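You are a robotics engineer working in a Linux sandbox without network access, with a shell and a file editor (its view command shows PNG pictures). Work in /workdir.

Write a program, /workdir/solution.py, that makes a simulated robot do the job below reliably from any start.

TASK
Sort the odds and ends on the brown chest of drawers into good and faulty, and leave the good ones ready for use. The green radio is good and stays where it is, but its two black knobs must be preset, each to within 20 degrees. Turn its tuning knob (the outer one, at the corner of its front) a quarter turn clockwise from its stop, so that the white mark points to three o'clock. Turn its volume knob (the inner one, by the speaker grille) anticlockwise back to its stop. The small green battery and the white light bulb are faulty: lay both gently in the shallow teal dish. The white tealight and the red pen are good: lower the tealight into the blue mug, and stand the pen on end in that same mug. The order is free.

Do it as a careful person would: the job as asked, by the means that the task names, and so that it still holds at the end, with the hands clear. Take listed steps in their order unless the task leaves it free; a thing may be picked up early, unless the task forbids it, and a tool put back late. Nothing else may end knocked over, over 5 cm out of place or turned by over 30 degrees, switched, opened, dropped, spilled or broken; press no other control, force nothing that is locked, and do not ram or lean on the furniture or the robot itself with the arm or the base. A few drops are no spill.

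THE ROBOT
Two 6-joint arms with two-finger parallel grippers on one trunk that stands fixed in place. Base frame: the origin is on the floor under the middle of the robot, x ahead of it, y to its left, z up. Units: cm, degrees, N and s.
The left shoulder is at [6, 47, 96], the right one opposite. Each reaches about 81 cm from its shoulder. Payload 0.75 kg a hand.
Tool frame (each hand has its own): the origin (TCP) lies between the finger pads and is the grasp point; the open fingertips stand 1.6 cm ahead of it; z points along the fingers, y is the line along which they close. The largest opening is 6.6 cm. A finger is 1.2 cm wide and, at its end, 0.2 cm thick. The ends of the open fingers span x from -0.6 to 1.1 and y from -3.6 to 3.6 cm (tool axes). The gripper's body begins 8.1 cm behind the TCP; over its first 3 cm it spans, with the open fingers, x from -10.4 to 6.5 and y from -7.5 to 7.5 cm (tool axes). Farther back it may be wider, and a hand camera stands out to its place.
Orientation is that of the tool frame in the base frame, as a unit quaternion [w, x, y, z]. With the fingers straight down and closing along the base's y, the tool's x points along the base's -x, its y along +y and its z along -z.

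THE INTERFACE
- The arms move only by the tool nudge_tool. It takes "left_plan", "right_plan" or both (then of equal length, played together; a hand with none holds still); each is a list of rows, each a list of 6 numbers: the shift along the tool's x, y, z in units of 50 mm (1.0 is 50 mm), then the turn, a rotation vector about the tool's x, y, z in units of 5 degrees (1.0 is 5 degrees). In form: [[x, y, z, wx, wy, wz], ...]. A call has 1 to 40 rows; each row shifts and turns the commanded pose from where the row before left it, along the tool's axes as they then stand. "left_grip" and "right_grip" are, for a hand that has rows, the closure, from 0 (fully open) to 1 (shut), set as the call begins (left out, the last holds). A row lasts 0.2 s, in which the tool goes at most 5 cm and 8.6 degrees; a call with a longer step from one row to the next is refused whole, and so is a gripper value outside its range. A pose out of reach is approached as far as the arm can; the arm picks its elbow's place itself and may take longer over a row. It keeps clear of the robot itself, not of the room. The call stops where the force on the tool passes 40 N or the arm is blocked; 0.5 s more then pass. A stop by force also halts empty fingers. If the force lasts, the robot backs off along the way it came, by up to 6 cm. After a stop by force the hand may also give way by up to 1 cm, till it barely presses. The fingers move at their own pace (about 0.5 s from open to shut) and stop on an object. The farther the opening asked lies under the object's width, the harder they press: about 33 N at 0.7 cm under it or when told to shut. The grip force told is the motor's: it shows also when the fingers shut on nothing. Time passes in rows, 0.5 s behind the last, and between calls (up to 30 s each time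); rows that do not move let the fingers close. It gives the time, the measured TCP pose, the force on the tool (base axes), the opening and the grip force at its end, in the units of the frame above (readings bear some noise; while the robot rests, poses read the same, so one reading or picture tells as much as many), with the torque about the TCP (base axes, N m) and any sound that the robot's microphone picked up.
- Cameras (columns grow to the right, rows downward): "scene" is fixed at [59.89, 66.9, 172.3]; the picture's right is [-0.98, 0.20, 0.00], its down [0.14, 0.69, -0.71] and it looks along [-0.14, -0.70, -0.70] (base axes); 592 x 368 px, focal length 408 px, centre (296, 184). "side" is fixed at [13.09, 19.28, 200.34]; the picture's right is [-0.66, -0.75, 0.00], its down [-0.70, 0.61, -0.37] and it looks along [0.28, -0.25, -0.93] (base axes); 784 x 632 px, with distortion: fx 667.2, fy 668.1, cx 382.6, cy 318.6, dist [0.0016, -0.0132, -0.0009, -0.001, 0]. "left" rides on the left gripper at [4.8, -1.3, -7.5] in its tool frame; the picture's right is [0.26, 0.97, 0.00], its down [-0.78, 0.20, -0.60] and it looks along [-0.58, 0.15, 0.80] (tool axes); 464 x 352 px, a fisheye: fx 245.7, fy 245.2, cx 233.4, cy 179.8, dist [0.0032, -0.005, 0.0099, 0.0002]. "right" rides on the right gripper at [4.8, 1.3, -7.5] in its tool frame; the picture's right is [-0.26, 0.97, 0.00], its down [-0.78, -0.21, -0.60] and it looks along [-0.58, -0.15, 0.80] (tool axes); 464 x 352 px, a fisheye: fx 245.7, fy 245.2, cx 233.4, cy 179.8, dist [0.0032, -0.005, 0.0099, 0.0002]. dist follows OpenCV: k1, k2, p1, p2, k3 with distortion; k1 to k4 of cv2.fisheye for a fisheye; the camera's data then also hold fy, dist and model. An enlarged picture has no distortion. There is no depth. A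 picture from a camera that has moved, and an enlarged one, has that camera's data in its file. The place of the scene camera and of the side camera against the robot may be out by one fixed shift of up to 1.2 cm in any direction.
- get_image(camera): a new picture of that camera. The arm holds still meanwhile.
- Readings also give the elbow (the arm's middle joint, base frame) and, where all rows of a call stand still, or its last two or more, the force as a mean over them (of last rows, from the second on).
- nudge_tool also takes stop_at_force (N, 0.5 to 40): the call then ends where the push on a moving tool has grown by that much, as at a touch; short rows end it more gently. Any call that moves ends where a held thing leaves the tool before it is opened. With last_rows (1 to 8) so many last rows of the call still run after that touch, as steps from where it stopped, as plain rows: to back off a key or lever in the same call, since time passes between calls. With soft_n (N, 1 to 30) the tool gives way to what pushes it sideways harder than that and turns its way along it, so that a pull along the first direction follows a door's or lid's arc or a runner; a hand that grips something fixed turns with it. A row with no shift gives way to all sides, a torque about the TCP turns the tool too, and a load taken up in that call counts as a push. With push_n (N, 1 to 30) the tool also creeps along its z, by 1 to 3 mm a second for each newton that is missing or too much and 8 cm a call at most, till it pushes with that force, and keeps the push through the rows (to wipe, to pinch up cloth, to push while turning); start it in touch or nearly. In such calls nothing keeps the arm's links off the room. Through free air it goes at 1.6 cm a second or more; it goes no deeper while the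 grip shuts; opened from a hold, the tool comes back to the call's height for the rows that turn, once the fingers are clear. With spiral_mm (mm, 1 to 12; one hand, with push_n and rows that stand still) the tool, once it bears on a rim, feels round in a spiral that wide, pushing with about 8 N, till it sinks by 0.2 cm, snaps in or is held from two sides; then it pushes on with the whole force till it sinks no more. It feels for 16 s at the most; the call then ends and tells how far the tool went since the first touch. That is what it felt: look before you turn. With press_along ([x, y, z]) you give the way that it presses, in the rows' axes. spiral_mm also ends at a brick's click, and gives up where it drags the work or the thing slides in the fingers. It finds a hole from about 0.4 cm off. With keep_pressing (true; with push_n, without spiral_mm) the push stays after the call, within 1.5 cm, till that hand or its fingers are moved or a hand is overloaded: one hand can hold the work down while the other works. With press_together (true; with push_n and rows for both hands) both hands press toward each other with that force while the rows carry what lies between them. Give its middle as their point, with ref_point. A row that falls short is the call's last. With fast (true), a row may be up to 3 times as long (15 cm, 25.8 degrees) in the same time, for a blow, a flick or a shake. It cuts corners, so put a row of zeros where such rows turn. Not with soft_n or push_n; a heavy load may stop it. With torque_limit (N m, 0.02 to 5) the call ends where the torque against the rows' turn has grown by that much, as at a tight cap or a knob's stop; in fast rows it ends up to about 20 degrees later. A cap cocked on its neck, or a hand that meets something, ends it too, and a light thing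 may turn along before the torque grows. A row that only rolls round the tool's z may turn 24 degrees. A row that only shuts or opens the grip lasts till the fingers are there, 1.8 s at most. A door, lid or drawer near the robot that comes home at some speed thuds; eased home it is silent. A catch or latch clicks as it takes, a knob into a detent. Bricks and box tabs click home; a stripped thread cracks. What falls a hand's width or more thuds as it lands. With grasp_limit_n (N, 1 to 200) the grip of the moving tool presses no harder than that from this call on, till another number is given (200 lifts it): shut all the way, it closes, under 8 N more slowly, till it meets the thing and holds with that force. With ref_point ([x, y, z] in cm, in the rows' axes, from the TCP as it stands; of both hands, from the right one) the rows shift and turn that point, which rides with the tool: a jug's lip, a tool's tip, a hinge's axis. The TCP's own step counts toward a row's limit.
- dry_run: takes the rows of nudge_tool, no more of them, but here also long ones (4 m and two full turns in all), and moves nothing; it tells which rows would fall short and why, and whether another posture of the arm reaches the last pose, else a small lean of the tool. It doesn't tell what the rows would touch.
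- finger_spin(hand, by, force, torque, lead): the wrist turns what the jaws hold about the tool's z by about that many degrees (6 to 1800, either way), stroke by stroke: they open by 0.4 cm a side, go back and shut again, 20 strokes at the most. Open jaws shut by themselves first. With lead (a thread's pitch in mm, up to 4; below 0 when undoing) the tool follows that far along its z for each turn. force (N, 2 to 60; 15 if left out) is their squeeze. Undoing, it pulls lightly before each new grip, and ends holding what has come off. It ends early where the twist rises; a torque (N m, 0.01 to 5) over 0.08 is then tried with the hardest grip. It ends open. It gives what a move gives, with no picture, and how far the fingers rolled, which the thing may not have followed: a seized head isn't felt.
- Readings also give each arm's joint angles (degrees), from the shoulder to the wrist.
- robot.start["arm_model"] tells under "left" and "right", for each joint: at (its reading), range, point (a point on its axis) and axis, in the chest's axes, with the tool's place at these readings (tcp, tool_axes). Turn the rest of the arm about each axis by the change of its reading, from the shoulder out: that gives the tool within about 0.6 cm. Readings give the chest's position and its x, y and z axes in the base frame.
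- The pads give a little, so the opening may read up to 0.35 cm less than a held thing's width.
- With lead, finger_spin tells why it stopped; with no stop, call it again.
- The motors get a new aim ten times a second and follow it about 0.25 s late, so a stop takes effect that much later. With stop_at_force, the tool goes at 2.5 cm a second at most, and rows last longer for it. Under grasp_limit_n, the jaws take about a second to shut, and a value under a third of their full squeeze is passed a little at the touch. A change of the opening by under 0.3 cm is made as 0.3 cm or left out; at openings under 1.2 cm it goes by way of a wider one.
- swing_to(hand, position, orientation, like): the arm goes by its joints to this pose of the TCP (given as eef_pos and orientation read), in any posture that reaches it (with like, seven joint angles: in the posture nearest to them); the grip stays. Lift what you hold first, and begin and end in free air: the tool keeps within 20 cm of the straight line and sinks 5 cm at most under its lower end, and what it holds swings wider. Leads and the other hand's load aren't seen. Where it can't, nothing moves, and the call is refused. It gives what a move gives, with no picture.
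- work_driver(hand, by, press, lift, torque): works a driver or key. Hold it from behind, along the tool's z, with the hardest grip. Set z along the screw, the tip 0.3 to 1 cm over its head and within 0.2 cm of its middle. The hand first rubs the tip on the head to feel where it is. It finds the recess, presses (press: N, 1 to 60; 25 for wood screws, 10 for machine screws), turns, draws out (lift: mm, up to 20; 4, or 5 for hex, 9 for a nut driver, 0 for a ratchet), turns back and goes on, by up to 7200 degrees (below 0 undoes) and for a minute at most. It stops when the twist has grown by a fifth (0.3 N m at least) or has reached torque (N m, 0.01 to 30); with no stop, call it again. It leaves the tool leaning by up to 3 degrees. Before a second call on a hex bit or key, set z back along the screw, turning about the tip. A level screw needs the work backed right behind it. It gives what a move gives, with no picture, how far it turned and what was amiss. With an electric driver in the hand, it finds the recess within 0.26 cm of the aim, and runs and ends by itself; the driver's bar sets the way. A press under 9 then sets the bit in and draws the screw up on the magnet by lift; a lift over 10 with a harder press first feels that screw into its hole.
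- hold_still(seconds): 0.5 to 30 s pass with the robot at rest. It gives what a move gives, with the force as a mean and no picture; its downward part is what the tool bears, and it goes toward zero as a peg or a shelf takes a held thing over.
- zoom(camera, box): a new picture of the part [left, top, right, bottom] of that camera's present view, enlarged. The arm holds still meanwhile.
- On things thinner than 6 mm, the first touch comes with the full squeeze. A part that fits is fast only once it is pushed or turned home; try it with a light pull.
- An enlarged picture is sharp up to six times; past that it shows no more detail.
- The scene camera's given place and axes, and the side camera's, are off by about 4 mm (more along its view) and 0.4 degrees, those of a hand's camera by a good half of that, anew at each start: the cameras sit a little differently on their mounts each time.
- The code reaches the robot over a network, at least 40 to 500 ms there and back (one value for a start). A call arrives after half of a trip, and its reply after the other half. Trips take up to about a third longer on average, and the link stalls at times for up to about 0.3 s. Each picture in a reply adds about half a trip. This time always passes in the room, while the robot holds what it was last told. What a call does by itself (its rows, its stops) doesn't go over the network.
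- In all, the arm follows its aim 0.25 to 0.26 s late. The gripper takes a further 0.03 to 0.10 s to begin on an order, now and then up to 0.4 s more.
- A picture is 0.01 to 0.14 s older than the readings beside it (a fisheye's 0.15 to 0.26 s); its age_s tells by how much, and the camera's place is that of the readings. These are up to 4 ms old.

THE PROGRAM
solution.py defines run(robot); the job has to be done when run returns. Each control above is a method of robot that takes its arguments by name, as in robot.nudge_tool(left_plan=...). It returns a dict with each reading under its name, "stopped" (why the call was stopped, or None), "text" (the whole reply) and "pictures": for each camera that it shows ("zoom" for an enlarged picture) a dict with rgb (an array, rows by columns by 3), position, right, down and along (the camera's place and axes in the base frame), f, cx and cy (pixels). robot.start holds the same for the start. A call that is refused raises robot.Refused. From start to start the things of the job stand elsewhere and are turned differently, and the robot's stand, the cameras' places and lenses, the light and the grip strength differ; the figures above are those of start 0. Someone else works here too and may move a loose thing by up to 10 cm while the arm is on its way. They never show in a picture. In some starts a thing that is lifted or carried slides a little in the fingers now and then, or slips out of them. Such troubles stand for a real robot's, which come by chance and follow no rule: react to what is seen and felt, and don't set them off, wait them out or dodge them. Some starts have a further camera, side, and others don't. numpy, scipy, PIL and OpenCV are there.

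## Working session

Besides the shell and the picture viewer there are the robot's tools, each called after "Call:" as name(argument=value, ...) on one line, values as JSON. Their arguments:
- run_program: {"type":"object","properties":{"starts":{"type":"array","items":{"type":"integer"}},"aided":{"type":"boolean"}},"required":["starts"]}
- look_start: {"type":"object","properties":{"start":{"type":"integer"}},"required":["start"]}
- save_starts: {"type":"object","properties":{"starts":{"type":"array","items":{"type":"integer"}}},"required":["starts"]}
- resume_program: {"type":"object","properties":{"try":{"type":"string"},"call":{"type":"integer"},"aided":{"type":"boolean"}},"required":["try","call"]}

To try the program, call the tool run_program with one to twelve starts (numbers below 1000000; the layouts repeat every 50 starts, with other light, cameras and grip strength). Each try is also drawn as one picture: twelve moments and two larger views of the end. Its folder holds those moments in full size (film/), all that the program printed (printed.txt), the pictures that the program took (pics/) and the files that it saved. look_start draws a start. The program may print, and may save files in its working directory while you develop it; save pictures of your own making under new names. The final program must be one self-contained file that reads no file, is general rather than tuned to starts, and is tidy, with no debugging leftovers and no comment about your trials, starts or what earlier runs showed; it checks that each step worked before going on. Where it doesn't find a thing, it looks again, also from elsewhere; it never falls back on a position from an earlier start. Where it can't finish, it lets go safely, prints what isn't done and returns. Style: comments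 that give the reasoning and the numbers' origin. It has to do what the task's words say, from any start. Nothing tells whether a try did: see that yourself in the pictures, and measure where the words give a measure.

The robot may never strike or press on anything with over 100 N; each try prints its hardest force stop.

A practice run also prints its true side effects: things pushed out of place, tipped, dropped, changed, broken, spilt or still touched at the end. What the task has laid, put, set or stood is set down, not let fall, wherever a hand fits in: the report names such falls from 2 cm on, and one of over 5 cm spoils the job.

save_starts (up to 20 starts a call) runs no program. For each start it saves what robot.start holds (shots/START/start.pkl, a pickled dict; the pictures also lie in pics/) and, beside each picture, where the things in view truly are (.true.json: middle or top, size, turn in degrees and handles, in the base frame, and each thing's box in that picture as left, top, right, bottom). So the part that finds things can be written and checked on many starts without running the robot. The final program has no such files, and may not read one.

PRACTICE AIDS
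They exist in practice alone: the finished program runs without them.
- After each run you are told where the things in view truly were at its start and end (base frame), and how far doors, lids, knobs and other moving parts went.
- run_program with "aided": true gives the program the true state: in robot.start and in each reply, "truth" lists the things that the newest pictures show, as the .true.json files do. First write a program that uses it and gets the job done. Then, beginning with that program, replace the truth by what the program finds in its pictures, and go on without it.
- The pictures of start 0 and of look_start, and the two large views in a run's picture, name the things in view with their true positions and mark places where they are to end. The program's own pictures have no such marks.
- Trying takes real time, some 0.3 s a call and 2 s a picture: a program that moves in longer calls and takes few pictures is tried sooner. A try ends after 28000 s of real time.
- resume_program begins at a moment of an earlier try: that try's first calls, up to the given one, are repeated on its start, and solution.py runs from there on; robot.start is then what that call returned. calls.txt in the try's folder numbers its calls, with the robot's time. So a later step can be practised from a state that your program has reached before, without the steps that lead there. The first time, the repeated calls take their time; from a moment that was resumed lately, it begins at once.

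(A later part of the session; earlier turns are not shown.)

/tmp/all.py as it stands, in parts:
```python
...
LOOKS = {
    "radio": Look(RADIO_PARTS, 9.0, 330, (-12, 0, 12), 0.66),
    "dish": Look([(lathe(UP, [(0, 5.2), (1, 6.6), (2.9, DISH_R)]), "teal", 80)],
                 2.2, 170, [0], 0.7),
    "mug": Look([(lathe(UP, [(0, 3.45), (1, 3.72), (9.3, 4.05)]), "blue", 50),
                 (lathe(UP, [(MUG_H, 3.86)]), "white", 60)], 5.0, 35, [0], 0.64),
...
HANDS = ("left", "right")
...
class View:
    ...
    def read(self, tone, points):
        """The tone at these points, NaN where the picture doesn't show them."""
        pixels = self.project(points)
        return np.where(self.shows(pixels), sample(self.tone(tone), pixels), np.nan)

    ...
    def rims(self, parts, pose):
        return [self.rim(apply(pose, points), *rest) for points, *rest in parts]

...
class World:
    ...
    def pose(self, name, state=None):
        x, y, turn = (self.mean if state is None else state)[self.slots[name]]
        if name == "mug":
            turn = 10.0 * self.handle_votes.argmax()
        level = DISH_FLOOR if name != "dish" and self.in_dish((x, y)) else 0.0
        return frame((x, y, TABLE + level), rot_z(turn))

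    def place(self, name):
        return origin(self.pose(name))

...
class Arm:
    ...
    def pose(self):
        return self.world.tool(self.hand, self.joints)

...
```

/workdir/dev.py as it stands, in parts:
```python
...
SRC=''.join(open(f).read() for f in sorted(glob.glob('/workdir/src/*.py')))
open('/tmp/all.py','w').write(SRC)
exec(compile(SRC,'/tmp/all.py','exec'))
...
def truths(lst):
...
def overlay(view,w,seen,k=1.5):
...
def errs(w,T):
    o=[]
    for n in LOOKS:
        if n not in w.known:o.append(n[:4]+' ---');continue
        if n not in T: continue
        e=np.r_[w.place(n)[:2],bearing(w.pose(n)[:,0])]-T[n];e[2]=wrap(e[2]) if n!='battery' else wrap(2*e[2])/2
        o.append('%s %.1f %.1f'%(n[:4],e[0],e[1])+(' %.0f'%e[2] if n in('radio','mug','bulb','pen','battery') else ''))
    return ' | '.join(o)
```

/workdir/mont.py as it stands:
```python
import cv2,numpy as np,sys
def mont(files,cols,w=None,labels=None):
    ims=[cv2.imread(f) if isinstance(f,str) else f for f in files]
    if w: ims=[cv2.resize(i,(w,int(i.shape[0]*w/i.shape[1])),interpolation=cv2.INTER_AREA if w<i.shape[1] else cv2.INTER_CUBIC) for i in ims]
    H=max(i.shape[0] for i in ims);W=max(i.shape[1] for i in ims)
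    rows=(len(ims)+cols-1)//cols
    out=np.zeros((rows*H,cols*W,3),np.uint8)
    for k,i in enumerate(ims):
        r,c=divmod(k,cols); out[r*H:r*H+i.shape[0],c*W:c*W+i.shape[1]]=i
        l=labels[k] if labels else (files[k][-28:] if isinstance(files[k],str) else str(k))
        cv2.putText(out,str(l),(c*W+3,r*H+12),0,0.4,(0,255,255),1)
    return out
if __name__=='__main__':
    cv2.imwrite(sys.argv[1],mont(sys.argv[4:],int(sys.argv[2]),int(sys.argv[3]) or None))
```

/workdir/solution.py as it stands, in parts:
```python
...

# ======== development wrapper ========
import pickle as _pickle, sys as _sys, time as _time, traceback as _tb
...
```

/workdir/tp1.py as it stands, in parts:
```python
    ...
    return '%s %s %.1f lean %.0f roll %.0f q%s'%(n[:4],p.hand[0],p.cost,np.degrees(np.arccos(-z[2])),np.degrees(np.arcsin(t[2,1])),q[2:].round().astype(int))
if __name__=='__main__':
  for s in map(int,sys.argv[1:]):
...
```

View /workdir/runs/007_start4/film.png

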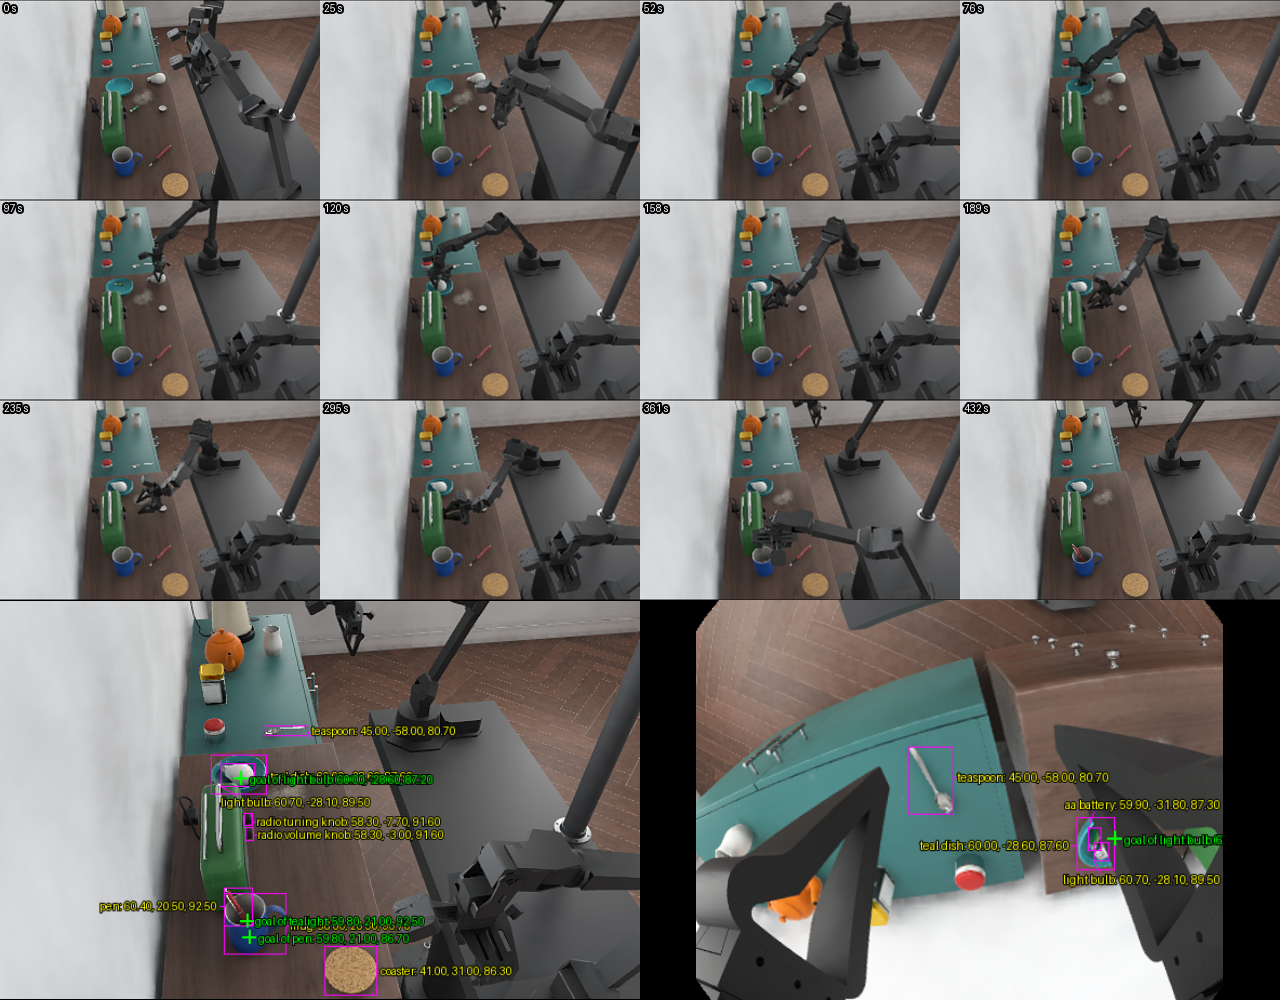

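```bash
cd /workdir; cat runs/007_start4/debug.txt | tr '\n' ';' ; echo; ls runs/007_start4/pics | grep png | tr '\n' ' '; head -5 runs/007_start4/calls.txt | cut -c1-200; python3 - <<'E'
import pickle
L=pickle.load(open('runs/007_start4/log.pkl','rb'))
print(L[20][2].keys(), L[20][2].get('truth'))
print(L[21][2].keys(), L[21][2].get('truth'))
E
```

```text
#18 transfer ['battery'];#18 pick ['battery'];#28 set_down ['right'];#33 release ['right', 'dish'];#38 transfer ['bulb'];#38 pick ['bulb'];#48 set_down ['right'];#56 release ['right', 'dish'];#59 preset ['tuning'];#61 stroke ['tuning', 50.0];#77 stroke ['tuning', 26.90869888734761];#89 stroke ['tuning', -6.539615379341683];#104 stroke ['tuning', -7.9415693392679145];#121 preset ['volume'];#123 stroke ['volume', -50.0];#140 stroke ['volume', -41.38655893075473];#157 transfer ['tealight'];#157 pick ['tealight'];#171 set_down ['left'];#178 release ['left', 'mug'];#180 seen_in_mug ['tealight'];#182 transfer ['pen'];#182 pick ['pen'];#194 set_down ['left'];#204 release ['left', 'mug'];#206 seen_in_mug ['pen'];Trouble: no place to look from.;#206 recover [];#208 transfer ['pen'];#208 seen_in_mug ['pen'];Trouble: no place to look from.;#208 recover [];#209 transfer ['pen'];#209 seen_in_mug ['pen'];Trouble: no place to look from.;#209 recover [];#210 transfer ['pen'];#210 seen_in_mug ['pen'];Trouble: no place to look from.;#210 recover [];#211 transfer ['pen'];#211 seen_in_mug ['pen'];Trouble: no place to look from.;#211 recover [];#212 transfer ['pen'];#212 seen_in_mug ['pen'];Trouble: no place to look from.;Not done: pen;
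000_left.png 000_right.png 000_scene.png 000_side.png 005_scene.png 006_side.png 008_left.png 011_left.png 013_left.png 017_right.png 020_right.png 022_right.png 025_right.png 027_right.png 035_right.png 037_right.png 045_right.png 048_scene.png 051_right.png 053_right.png 061_right.png 064_right.png 075_right.png 077_right.png 080_right.png 084_right.png 096_right.png 098_right.png 101_right.png 110_right.png 112_right.png 116_right.png 127_right.png 129_right.png 135_right.png 146_right.png 149_right.png 151_right.png 156_right.png 168_right.png 170_right.png 176_right.png 187_right.png 191_left.png 193_left.png 202_left.png 205_left.png 208_left.png 215_left.png 218_left.png 220_left.png 228_left.png 230_left.png 231_scene.png 235_left.png 1 8.2 s nudge_tool
2 15.7 s nudge_tool
3 15.9 s get_image
4 16.2 s get_image
5 20.5 s nudge_tool
dict_keys(['stopped', 'text', 'time_s', 'left_eef_pos', 'left_orientation', 'left_ft_force', 'left_moment', 'left_width', 'left_grasp_force', 'left_joint angles', 'left_elbow', 'right_eef_pos', 'right_orientation', 'right_ft_force', 'right_moment', 'right_width', 'right_grasp_force', 'right_joint angles', 'right_elbow', "right joints allow a turn about the tool's z of", 'chest position', 'chest axes', 'truth', 'pictures']) [{'name': 'radio tuning knob', 'centre': [58.1, -7.9, 91.6], 'handles': [[57.9, -7.9, 91.6]], 'moves': 'turns', 'axis': [1.0, 0.0, 0.0], 'pivot': [58.9, -7.9, 91.6], 'now': 0.0, 'shut_open': [0.0, 270.0]}, {'name': 'radio volume knob', 'centre': [58.1, -3.2, 91.6], 'handles': [[57.9, -3.2, 91.6]], 'moves': 'turns', 'axis': [1.0, 0.0, 0.0], 'pivot': [58.9, -3.2, 91.6], 'now': 90.0, 'shut_open': [0.0, 270.0]}, {'name': 'aa battery', 'centre': [53.7, -12.2, 86.7], 'size': [5.0, 1.4, 1.5], 'yaw': -144.0, 'tilt': 0, 'foot_top_z':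 [86.0, 87.4]}, {'name': 'teal dish', 'centre': [60.0, -28.6, 87.6], 'size': [14.4, 14.0, 3.1], 'yaw': 104.0, 'tilt': 0, 'foot_top_z': [86.0, 89.1]}, {'name': 'light bulb', 'centre': [39.9, -32.5, 88.9], 'size': [10.5, 5.8, 5.8], 'yaw': 163.0, 'tilt': 0, 'foot_top_z': [86.0, 91.8]}, {'name': 'tealight', 'centre': [39.6, -10.1, 86.8], 'size': [3.8, 3.8, 1.7], 'yaw': -148.0, 'tilt': 0, 'foot_top_z': [86.0, 87.7]}, {'name': 'mug', 'centre': [58.0, 20.9, 90.7], 'size': [11.6, 7.8, 9.5], 'yaw': -176.0, 'tilt': 0, 'foot_top_z': [86.0, 95.5], 'handles': [[52.7, 20.5, 91.5]]}, {'name': 'pen', 'centre': [44.9, 16.9, 86.5], 'size': [14.2, 1.2, 1.0], 'yaw': 41.0, 'tilt': 0, 'foot_top_z': [86.0, 87.0]}, {'name': 'radio', 'centre': [63.2, 2.0, 95.6], 'size': [26.0, 8.6, 19.2], 'yaw': -90.0, 'tilt': 0, 'foot_top_z': [86.0, 105.2], 'handles': [[63.2, 2.0, 104.4]]}, {'name': 'top chest drawer', 'centre': [47.9, -2.0, 73.2], 'handles': [[31.3, 18.1, 75.1], [31.3, -22.1, 75.1]], 'moves': 'slides', 'axis': [-1.0, 0.0, 0.0], 'now': 0.0, 'shut_open': [0.0, 33.3]}, {'name': 'radio plug', 'centre': [72.0, -13.0, 88.1], 'size': [3.6, 4.0, 4.3], 'yaw': 0.0, 'tilt': 0, 'foot_top_z': [86.0, 90.3]}, {'name': 'radio cord', 'centre': [71.9, -13.0, 90.1], 'corners': [[68.8, -6.2, 88.1], [67.7, -6.0, 88.9], [72.6, -19.0, 89.6], [73.9, -18.4, 91.0]], 'top_z': 92.4}, {'name': 'coaster', 'centre': [41.0, 31.0, 86.3], 'size': [10.0, 10.0, 0.6], 'yaw': 0.0, 'tilt': 0, 'foot_top_z': [86.0, 86.6]}, {'name': 'second chest drawer', 'centre': [47.9, -2.0, 55.4], 'handles': [[31.3, 18.1, 57.4], [31.3, -22.1, 57.4]], 'moves': 'slides', 'axis': [-1.0, 0.0, 0.0], 'now': 0.0, 'shut_open': [0.0, 33.3]}]
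dict_keys(['stopped', 'text', 'taken', 'truth', 'pictures']) [{'name': 'radio tuning knob', 'centre': [58.1, -7.9, 91.6], 'handles': [[57.9, -7.9, 91.6]], 'moves': 'turns', 'axis': [1.0, 0.0, 0.0], 'pivot': [58.9, -7.9, 91.6], 'now': 0.0, 'shut_open': [0.0, 270.0]}, {'name': 'radio volume knob', 'centre': [58.1, -3.2, 91.6], 'handles': [[57.9, -3.2, 91.6]], 'moves': 'turns', 'axis': [1.0, 0.0, 0.0], 'pivot': [58.9, -3.2, 91.6], 'now': 90.0, 'shut_open': [0.0, 270.0]}, {'name': 'aa battery', 'centre': [53.7, -12.2, 86.7], 'size': [5.0, 1.4, 1.5], 'yaw': -144.0, 'tilt': 0, 'foot_top_z': [86.0, 87.4]}, {'name': 'teal dish', 'centre': [60.0, -28.6, 87.6], 'size': [14.4, 14.0, 3.1], 'yaw': 104.0, 'tilt': 0, 'foot_top_z': [86.0, 89.1]}, {'name': 'light bulb', 'centre': [39.9, -32.5, 88.9], 'size': [10.5, 5.8, 5.8], 'yaw': 163.0, 'tilt': 0, 'foot_top_z': [86.0, 91.8]}, {'name': 'tealight', 'centre': [39.6, -10.1, 86.8], 'size': [3.8, 3.8, 1.7], 'yaw': -148.0, 'tilt': 0, 'foot_top_z': [86.0, 87.7]}, {'name': 'mug', 'centre': [58.0, 20.9, 90.7], 'size': [11.6, 7.8, 9.5], 'yaw': -176.0, 'tilt': 0, 'foot_top_z': [86.0, 95.5], 'handles': [[52.7, 20.5, 91.5]]}, {'name': 'pen', 'centre': [44.9, 16.9, 86.5], 'size': [14.2, 1.2, 1.0], 'yaw': 41.0, 'tilt': 0, 'foot_top_z': [86.0, 87.0]}, {'name': 'radio', 'centre': [63.2, 2.0, 95.6], 'size': [26.0, 8.6, 19.2], 'yaw': -90.0, 'tilt': 0, 'foot_top_z': [86.0, 105.2], 'handles': [[63.2, 2.0, 104.4]]}, {'name': 'top chest drawer', 'centre': [47.9, -2.0, 73.2], 'handles': [[31.3, 18.1, 75.1], [31.3, -22.1, 75.1]], 'moves': 'slides', 'axis': [-1.0, 0.0, 0.0], 'now': 0.0, 'shut_open': [0.0, 33.3]}, {'name': 'radio plug', 'centre': [72.0, -13.0, 88.1], 'size': [3.6, 4.0, 4.3], 'yaw': 0.0, 'tilt': 0, 'foot_top_z': [86.0, 90.3]}, {'name': 'radio cord',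 'centre': [71.9, -13.0, 90.1], 'corners': [[68.8, -6.2, 88.1], [67.7, -6.0, 88.9], [72.6, -19.0, 89.6], [73.9, -18.4, 91.0]], 'top_z': 92.4}, {'name': 'coaster', 'centre': [41.0, 31.0, 86.3], 'size': [10.0, 10.0, 0.6], 'yaw': 0.0, 'tilt': 0, 'foot_top_z': [86.0, 86.6]}, {'name': 'second chest drawer', 'centre': [47.9, -2.0, 55.4], 'handles': [[31.3, 18.1, 57.4], [31.3, -22.1, 57.4]], 'moves': 'slides', 'axis': [-1.0, 0.0, 0.0], 'now': 0.0, 'shut_open': [0.0, 33.3]}]
```

```bash
cd /workdir && cat > rp.py <<'E'
# offline replay: python3 rp.py RUN [first last]  -> overlays v/o_*.png, errors per look
exec(open('dev.py').read())
class Done(BaseException):pass
class Fake:
    class Refused(Exception):pass
    def __init__(s,run):
        s.dir=glob.glob(f'/workdir/runs/{run}*')[0];s.L=pickle.load(open(s.dir+'/log.pkl','rb'));s.i=0
        s.files=[f for f in sorted(glob.glob(s.dir+'/pics/*.png')) if '/000_' not in f]
        s.start=s.L[0][2];k=0
        for c,p in s.start['pictures'].items():p['file']=f'{s.dir}/pics/000_{c}.png';p['rgb']=cv2.imread(p['file'])[...,::-1].copy()
        for n,a,r in s.L[1:]:
            if isinstance(r,dict):
                for c,p in r['pictures'].items():
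                    if k<len(s.files): p['file']=s.files[k];assert c in p['file'],(c,p['file'])
                    k+=1
    def __getattr__(s,name):
        def call(**k):
            # tolerate extra or missing moves: pictures keep the two in step
            j=s.i+1
            if name=='get_image':
                while j<len(s.L) and s.L[j][0]!='get_image':j+=1
                if j>=len(s.L) or s.L[j][1]!=k:raise Done(f'diverged at {j}')
            elif j>=len(s.L):raise Done('end')
            elif s.L[j][0]!=name:
                return next(r for n,a,r in s.L[s.i::-1] if n in(name,'start'))
            s.i=j;r=s.L[j][2]
            if isinstance(r,str):raise s.Refused(r)
            r=dict(r,pictures={c:dict(p,rgb=cv2.imread(p['file'])[...,::-1].copy()) for c,p in r['pictures'].items()})
            return r
        return call
    def truth(s):return s.L[s.i][2].get('truth',[])
def replay(run,hook,own=True):
    R=Fake(run);G={}
    src=open(R.dir+'/solution.py').read().split('# ======== development')[0] if own else SRC
    exec(compile(src,R.dir+'/solution.py' if own else '/tmp/all.py','exec'),G)
    look=G['Job'].look
    def l(job,cam,pic=None):
        v=look(job,cam,pic);hook(R,G,job,cam,v);return v
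    G['Job'].look=l
    try:G['run'](R)
    except Done as e:print(e)
def tile(R,job,cam,v):
    im=overlay(v,job.world,v.seen,1)
    if cam in HANDS and job.arms[cam].held:
        a=job.arms[cam]
        for r in v.rims(LOOKS[a.held].parts,a.pose@a.grip):
            for u in r.pixels:
                if abs(u).max()<5000:cv2.circle(im,tuple(np.int32(u+.5)),1,(0,255,0),-1)
    im=cv2.resize(im,(464,352));cv2.putText(im,'#%d'%R.i,(30,345),0,.6,(0,255,255),2);return im
if __name__=='__main__':
    a=[x for x in sys.argv[1:] if x!='new'];lo,hi=(int(a[1]),int(a[2])) if len(a)>2 else(0,9999);ims=[]
    def hook(R,G,job,cam,v):
        if R.i>hi:raise Done('')
        if R.i<lo:return
        T=truths(R.truth());w=job.world;o=[]
        for n in sorted(v.seen):
            if n in T:o.append('%s %.1f %.1f'%(n[:4],*(w.place(n)[:2]-T[n][:2])))
            else:o.append(n[:4]+'?')
        print(R.i,cam[:2],' | '.join(o),'MISS' if w.missing else '',*w.missing);ims.append(tile(R,job,cam,v))
    replay(a[0],hook,'new' not in sys.argv)
    for k in range(0,len(ims),16):cv2.imwrite('v/o%d.png'%(k//16),mont(ims[k:k+16],4,464))
E
python3 rp.py 007_start4; python3 - <<'E'
import pickle
L=pickle.load(open('runs/007_start4/log.pkl','rb'))
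for i,(n,a,r) in enumerate(L):
    if 59<i<157:
        k=[t['now'] for t in r['truth'] if 'knob' in t['name']]
        print(i,n[0],len(a.get('right_plan',[])),a.get('right_grip',''),r.get('right_width',''),k,[l for l in r['text'].split('\n') if 'sound' in l or 'click' in l],end=';')
E
```

```text
0 sc batt -1.1 -1.7 | bulb -0.0 -1.5 | coas -0.5 -0.9 | dish 0.0 -1.1 | mug -0.5 -0.5 | pen -0.4 -0.7 | radi 0.3 -1.1 | teal -0.1 -1.0 
0 si batt -0.6 -0.8 | bulb -0.3 -0.7 | coas -0.5 -0.5 | dish -0.2 -0.6 | mug -0.5 -0.4 | pen -0.5 -0.4 | radi 0.3 -0.7 | teal -0.3 -0.6 
3 sc batt -0.6 -0.8 | bulb -0.3 -0.7 | coas -0.5 -0.5 | dish -0.2 -0.6 | mug -0.5 -0.3 | pen -0.5 -0.4 | radi 0.2 -0.6 | teal -0.3 -0.6 
4 si batt -0.7 -0.8 | bulb -0.3 -0.6 | coas -0.6 -0.5 | dish -0.3 -0.5 | mug -0.6 -0.4 | pen -0.6 -0.4 | radi 0.2 -0.6 | teal -0.4 -0.6 
6 le coas -0.5 -0.3 | mug -0.6 -0.2 | pen -0.5 -0.2 | teal -0.3 -0.4 
8 le coas -0.3 -0.3 | mug -0.4 -0.2 | pen -0.3 -0.2 | radi 0.3 -0.4 | teal -0.1 -0.4 
10 le batt -0.5 -0.5 | coas -0.3 -0.3 | dish -0.0 -0.2 | mug -0.4 -0.2 | pen -0.3 -0.1 | radi 0.2 -0.3 | teal -0.1 -0.3 
13 ri batt -0.4 -0.4 | bulb 0.1 -0.2 | dish 0.1 -0.1 | radi 0.3 -0.2 | teal 0.0 -0.2 
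15 ri batt -0.3 -0.4 | bulb 0.1 -0.2 | dish 0.2 -0.1 | radi 0.3 -0.1 | teal 0.1 -0.1 
17 ri batt -0.3 -0.4 | bulb 0.2 -0.2 | coas -0.1 -0.1 | dish 0.2 -0.1 | mug -0.1 -0.0 | pen -0.1 0.0 | radi 0.3 -0.1 | teal 0.1 -0.1 
19 ri batt -0.3 -0.4 | dish 0.1 -0.1 | radi 0.3 -0.1 
21 ri batt -0.3 -0.4 | dish 0.2 -0.1 | radi 0.3 -0.1 
27 ri dish 0.2 -0.1 
29 ri dish 0.2 -0.1 
35 ri dish 0.2 -0.1 MISS battery
37 sc batt -0.4 0.3 | bulb 0.1 -0.2 | coas -0.2 -0.1 | dish 0.2 -0.1 | mug -0.2 -0.0 | pen -0.1 0.0 | radi 0.3 -0.1 | teal 0.1 -0.1 
39 ri batt -0.5 0.1 | bulb 0.2 -0.1 | dish 0.2 -0.1 | teal 0.1 -0.1 
41 ri batt -0.5 0.1 | bulb 0.2 -0.1 | dish 0.2 -0.1 
47 ri dish 0.2 -0.1 MISS battery
49 ri dish 0.2 -0.1 MISS battery
58 ri batt -0.5 0.2 | bulb 0.1 -0.1 | dish 0.2 -0.1 
60 ri radi 0.3 -0.1 
62 ri bulb 0.1 -0.0 | dish 0.2 -0.1 | radi 0.3 -0.1 
66 ri dish 0.2 -0.1 | radi 0.3 -0.1 
76 ri dish 0.2 -0.1 | radi 0.2 0.1 MISS bulb
78 ri bulb 0.1 -0.0 | dish 0.2 -0.1 | radi 0.2 0.1 
80 ri dish 0.3 -0.1 | radi 0.2 0.1 
88 ri bulb 0.1 -0.0 | dish 0.3 -0.2 | radi -0.0 0.1 
90 ri dish 0.3 -0.2 | radi -0.0 0.1 MISS bulb
93 ri dish 0.3 -0.2 | radi 0.0 0.1 MISS bulb
103 ri dish 0.3 -0.2 | radi 0.1 0.0 MISS bulb
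105 ri dish 0.3 -0.2 | radi 0.1 0.0 MISS bulb
110 ri dish 0.3 -0.2 | radi 0.1 0.0 MISS bulb
120 ri dish 0.3 -0.2 | radi 0.1 0.0 MISS bulb
122 ri dish 0.3 -0.2 | radi 0.1 0.0 MISS bulb
124 ri radi 0.1 0.0 MISS bulb
129 ri radi 0.1 0.0 MISS bulb
139 ri radi 0.1 -0.1 MISS bulb
141 ri dish 0.3 -0.2 | radi 0.1 -0.1 MISS bulb
146 ri radi 0.1 -0.1 MISS bulb
156 ri radi 0.0 -0.3 MISS bulb
159 le dish 0.3 -0.2 | teal 0.1 -0.2 MISS bulb
161 le dish 0.4 -0.2 | teal 0.1 -0.1 MISS bulb
170 le dish 0.4 -0.3 MISS bulb
172 le mug -0.0 -0.0 MISS bulb
175 le mug -0.0 -0.0 MISS bulb
181 le mug -0.0 -0.0 | pen -0.1 -0.0 MISS bulb
184 le pen -0.1 -0.0 MISS bulb
186 le pen -0.1 -0.0 MISS bulb
193 le coas -0.1 -0.1 MISS bulb
195 le bulb 0.1 -0.1 | dish 0.4 -0.3 | radi 0.1 -0.3 
196 sc bulb 0.1 -0.1 | coas -0.1 -0.2 | dish 0.3 -0.3 | mug -0.0 0.0 
200 le bulb 0.1 -0.1 | dish 0.3 -0.3 | mug -0.0 0.0 
Trouble: no place to look from.
Trouble: no place to look from.
Trouble: no place to look from.
Trouble: no place to look from.
Trouble: no place to look from.
Trouble: no place to look from.
Not done: pen
60 g 0   [0.0, 90.0] [];61 n 11 0.40909090909090906 3.95 [0.0, 90.0] [];62 g 0   [0.0, 90.0] [];63 n 7  3.95 [0.0, 90.0] [];64 n 2  3.95 [0.0, 90.0] [];65 n 2  3.95 [0.0, 90.0] [];66 g 0   [0.0, 90.0] [];67 n 7  3.86 [0.0, 90.8] [];68 n 2  3.89 [0.0, 91.2] [];69 n 2  3.92 [0.0, 91.0] [];70 n 2  3.95 [0.0, 91.0] [];71 n 3 1.0 2.72 [6.9, 89.5] [];72 n 3 1.0 2.72 [6.9, 89.6] [];73 n 23  2.72 [56.4, 89.7] [];74 n 3 0.40909090909090906 3.92 [56.6, 89.7] [];75 n 11  3.92 [56.6, 89.8] [];76 g 0   [56.6, 89.8] [];77 n 13 0.40909090909090906 3.92 [56.6, 89.8] [];78 g 0   [56.6, 89.8] [];79 n 7  3.92 [56.6, 89.8] [];80 g 0   [56.6, 89.8] [];81 n 6  3.92 [56.6, 89.8] [];82 n 2  3.92 [56.6, 89.8] [];83 n 3 1.0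 2.69 [60.2, 89.8] [];84 n 3 1.0 2.69 [60.7, 89.8] [];85 n 13  2.69 [88.7, 89.9] ['heard: click'];86 n 3 0.40909090909090906 3.89 [89.6, 89.9] [];87 n 11  3.89 [89.6, 89.9] [];88 g 0   [89.6, 89.9] [];89 n 5 0.40909090909090906 3.89 [89.6, 89.9] [];90 g 0   [89.6, 89.9] [];91 n 7  3.89 [89.6, 89.9] [];92 n 2  3.89 [89.6, 89.9] [];93 g 0   [89.6, 89.9] [];94 n 6  3.89 [89.6, 89.9] [];95 n 2  3.89 [89.6, 89.9] [];96 n 3  3.89 [89.6, 89.9] [];97 n 3  3.89 [89.6, 89.9] [];98 n 3 1.0 2.66 [89.6, 89.9] [];99 n 3 1.0 2.66 [90.4, 89.9] [];100 n 6  2.66 [83.7, 89.9] [];101 n 3 0.40909090909090906 3.86 [90.5, 89.9] [];102 n 11  3.86 [90.5, 89.9] [];103 g 0   [90.5, 89.9] [];104 n 4 0.40909090909090906 3.86 [90.5, 89.9] [];105 g 0   [90.5, 89.9] [];106 n 7  3.86 [90.5, 89.9] [];107 n 4  3.86 [90.5, 89.9] [];108 n 4  3.86 [90.5, 89.9] [];109 n 4  3.86 [90.5, 89.9] [];110 g 0   [90.5, 89.9] [];111 n 8  3.86 [90.5, 89.9] [];112 n 3  3.86 [90.5, 89.9] [];113 n 4  3.86 [90.5, 89.9] [];114 n 4  3.86 [90.5, 89.9] [];115 n 3 1.0 2.58 [88.5, 89.9] [];116 n 3 1.0 2.58 [87.9, 89.9] [];117 n 7  2.49 [78.6, 89.9] [];118 n 3 0.40909090909090906 3.89 [78.5, 90.0] [];119 n 11  3.89 [78.5, 90.0] [];120 g 0   [78.5, 90.0] [];121 n 8 0.0 6.58 [78.5, 90.0] [];122 g 0   [78.5, 90.0] [];123 n 13 0.40909090909090906 3.89 [78.5, 90.0] [];124 g 0   [78.5, 90.0] [];125 n 8  3.89 [78.5, 90.0] [];126 n 4  3.89 [78.5, 90.0] [];127 n 4  3.89 [78.5, 90.0] [];128 n 4  3.89 [78.5, 90.0] [];129 g 0   [78.5, 90.0] [];130 n 8  3.89 [78.5, 90.0] [];131 n 4  3.89 [78.5, 89.3] [];132 n 4  3.86 [70.7, 89.9] [];133 n 3  3.89 [76.3, 89.9] [];134 n 3 1.0 2.69 [76.3, 87.5] [];135 n 3 1.0 2.69 [76.3, 87.4] [];136 n 24  2.69 [76.3, 37.2] [];137 n 3 0.40909090909090906 3.89 [76.4, 37.2] [];138 n 12  3.89 [76.4, 37.2] [];139 g 0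   [76.4, 37.2] [];140 n 17 0.40909090909090906 3.89 [76.4, 37.2] [];141 g 0   [76.4, 37.2] [];142 n 8  3.89 [76.4, 37.2] [];143 n 4  3.89 [76.4, 37.2] [];144 n 4  3.89 [76.4, 37.2] [];145 n 3  3.89 [76.4, 37.2] [];146 g 0   [76.4, 37.2] [];147 n 8  3.89 [76.4, 37.2] [];148 n 4  3.89 [76.4, 37.2] [];149 n 4  3.89 [76.4, 37.2] [];150 n 4  3.89 [90.5, 37.2] ['heard: click'];151 n 3 1.0 2.63 [90.4, 31.7] [];152 n 3 1.0 2.63 [90.4, 32.9] [];153 n 20  2.49 [90.3, -0.0] [];154 n 3 0.40909090909090906 3.89 [90.2, 0.0] [];155 n 11  3.89 [90.2, 0.0] [];156 g 0   [90.2, 0.0] [];
```

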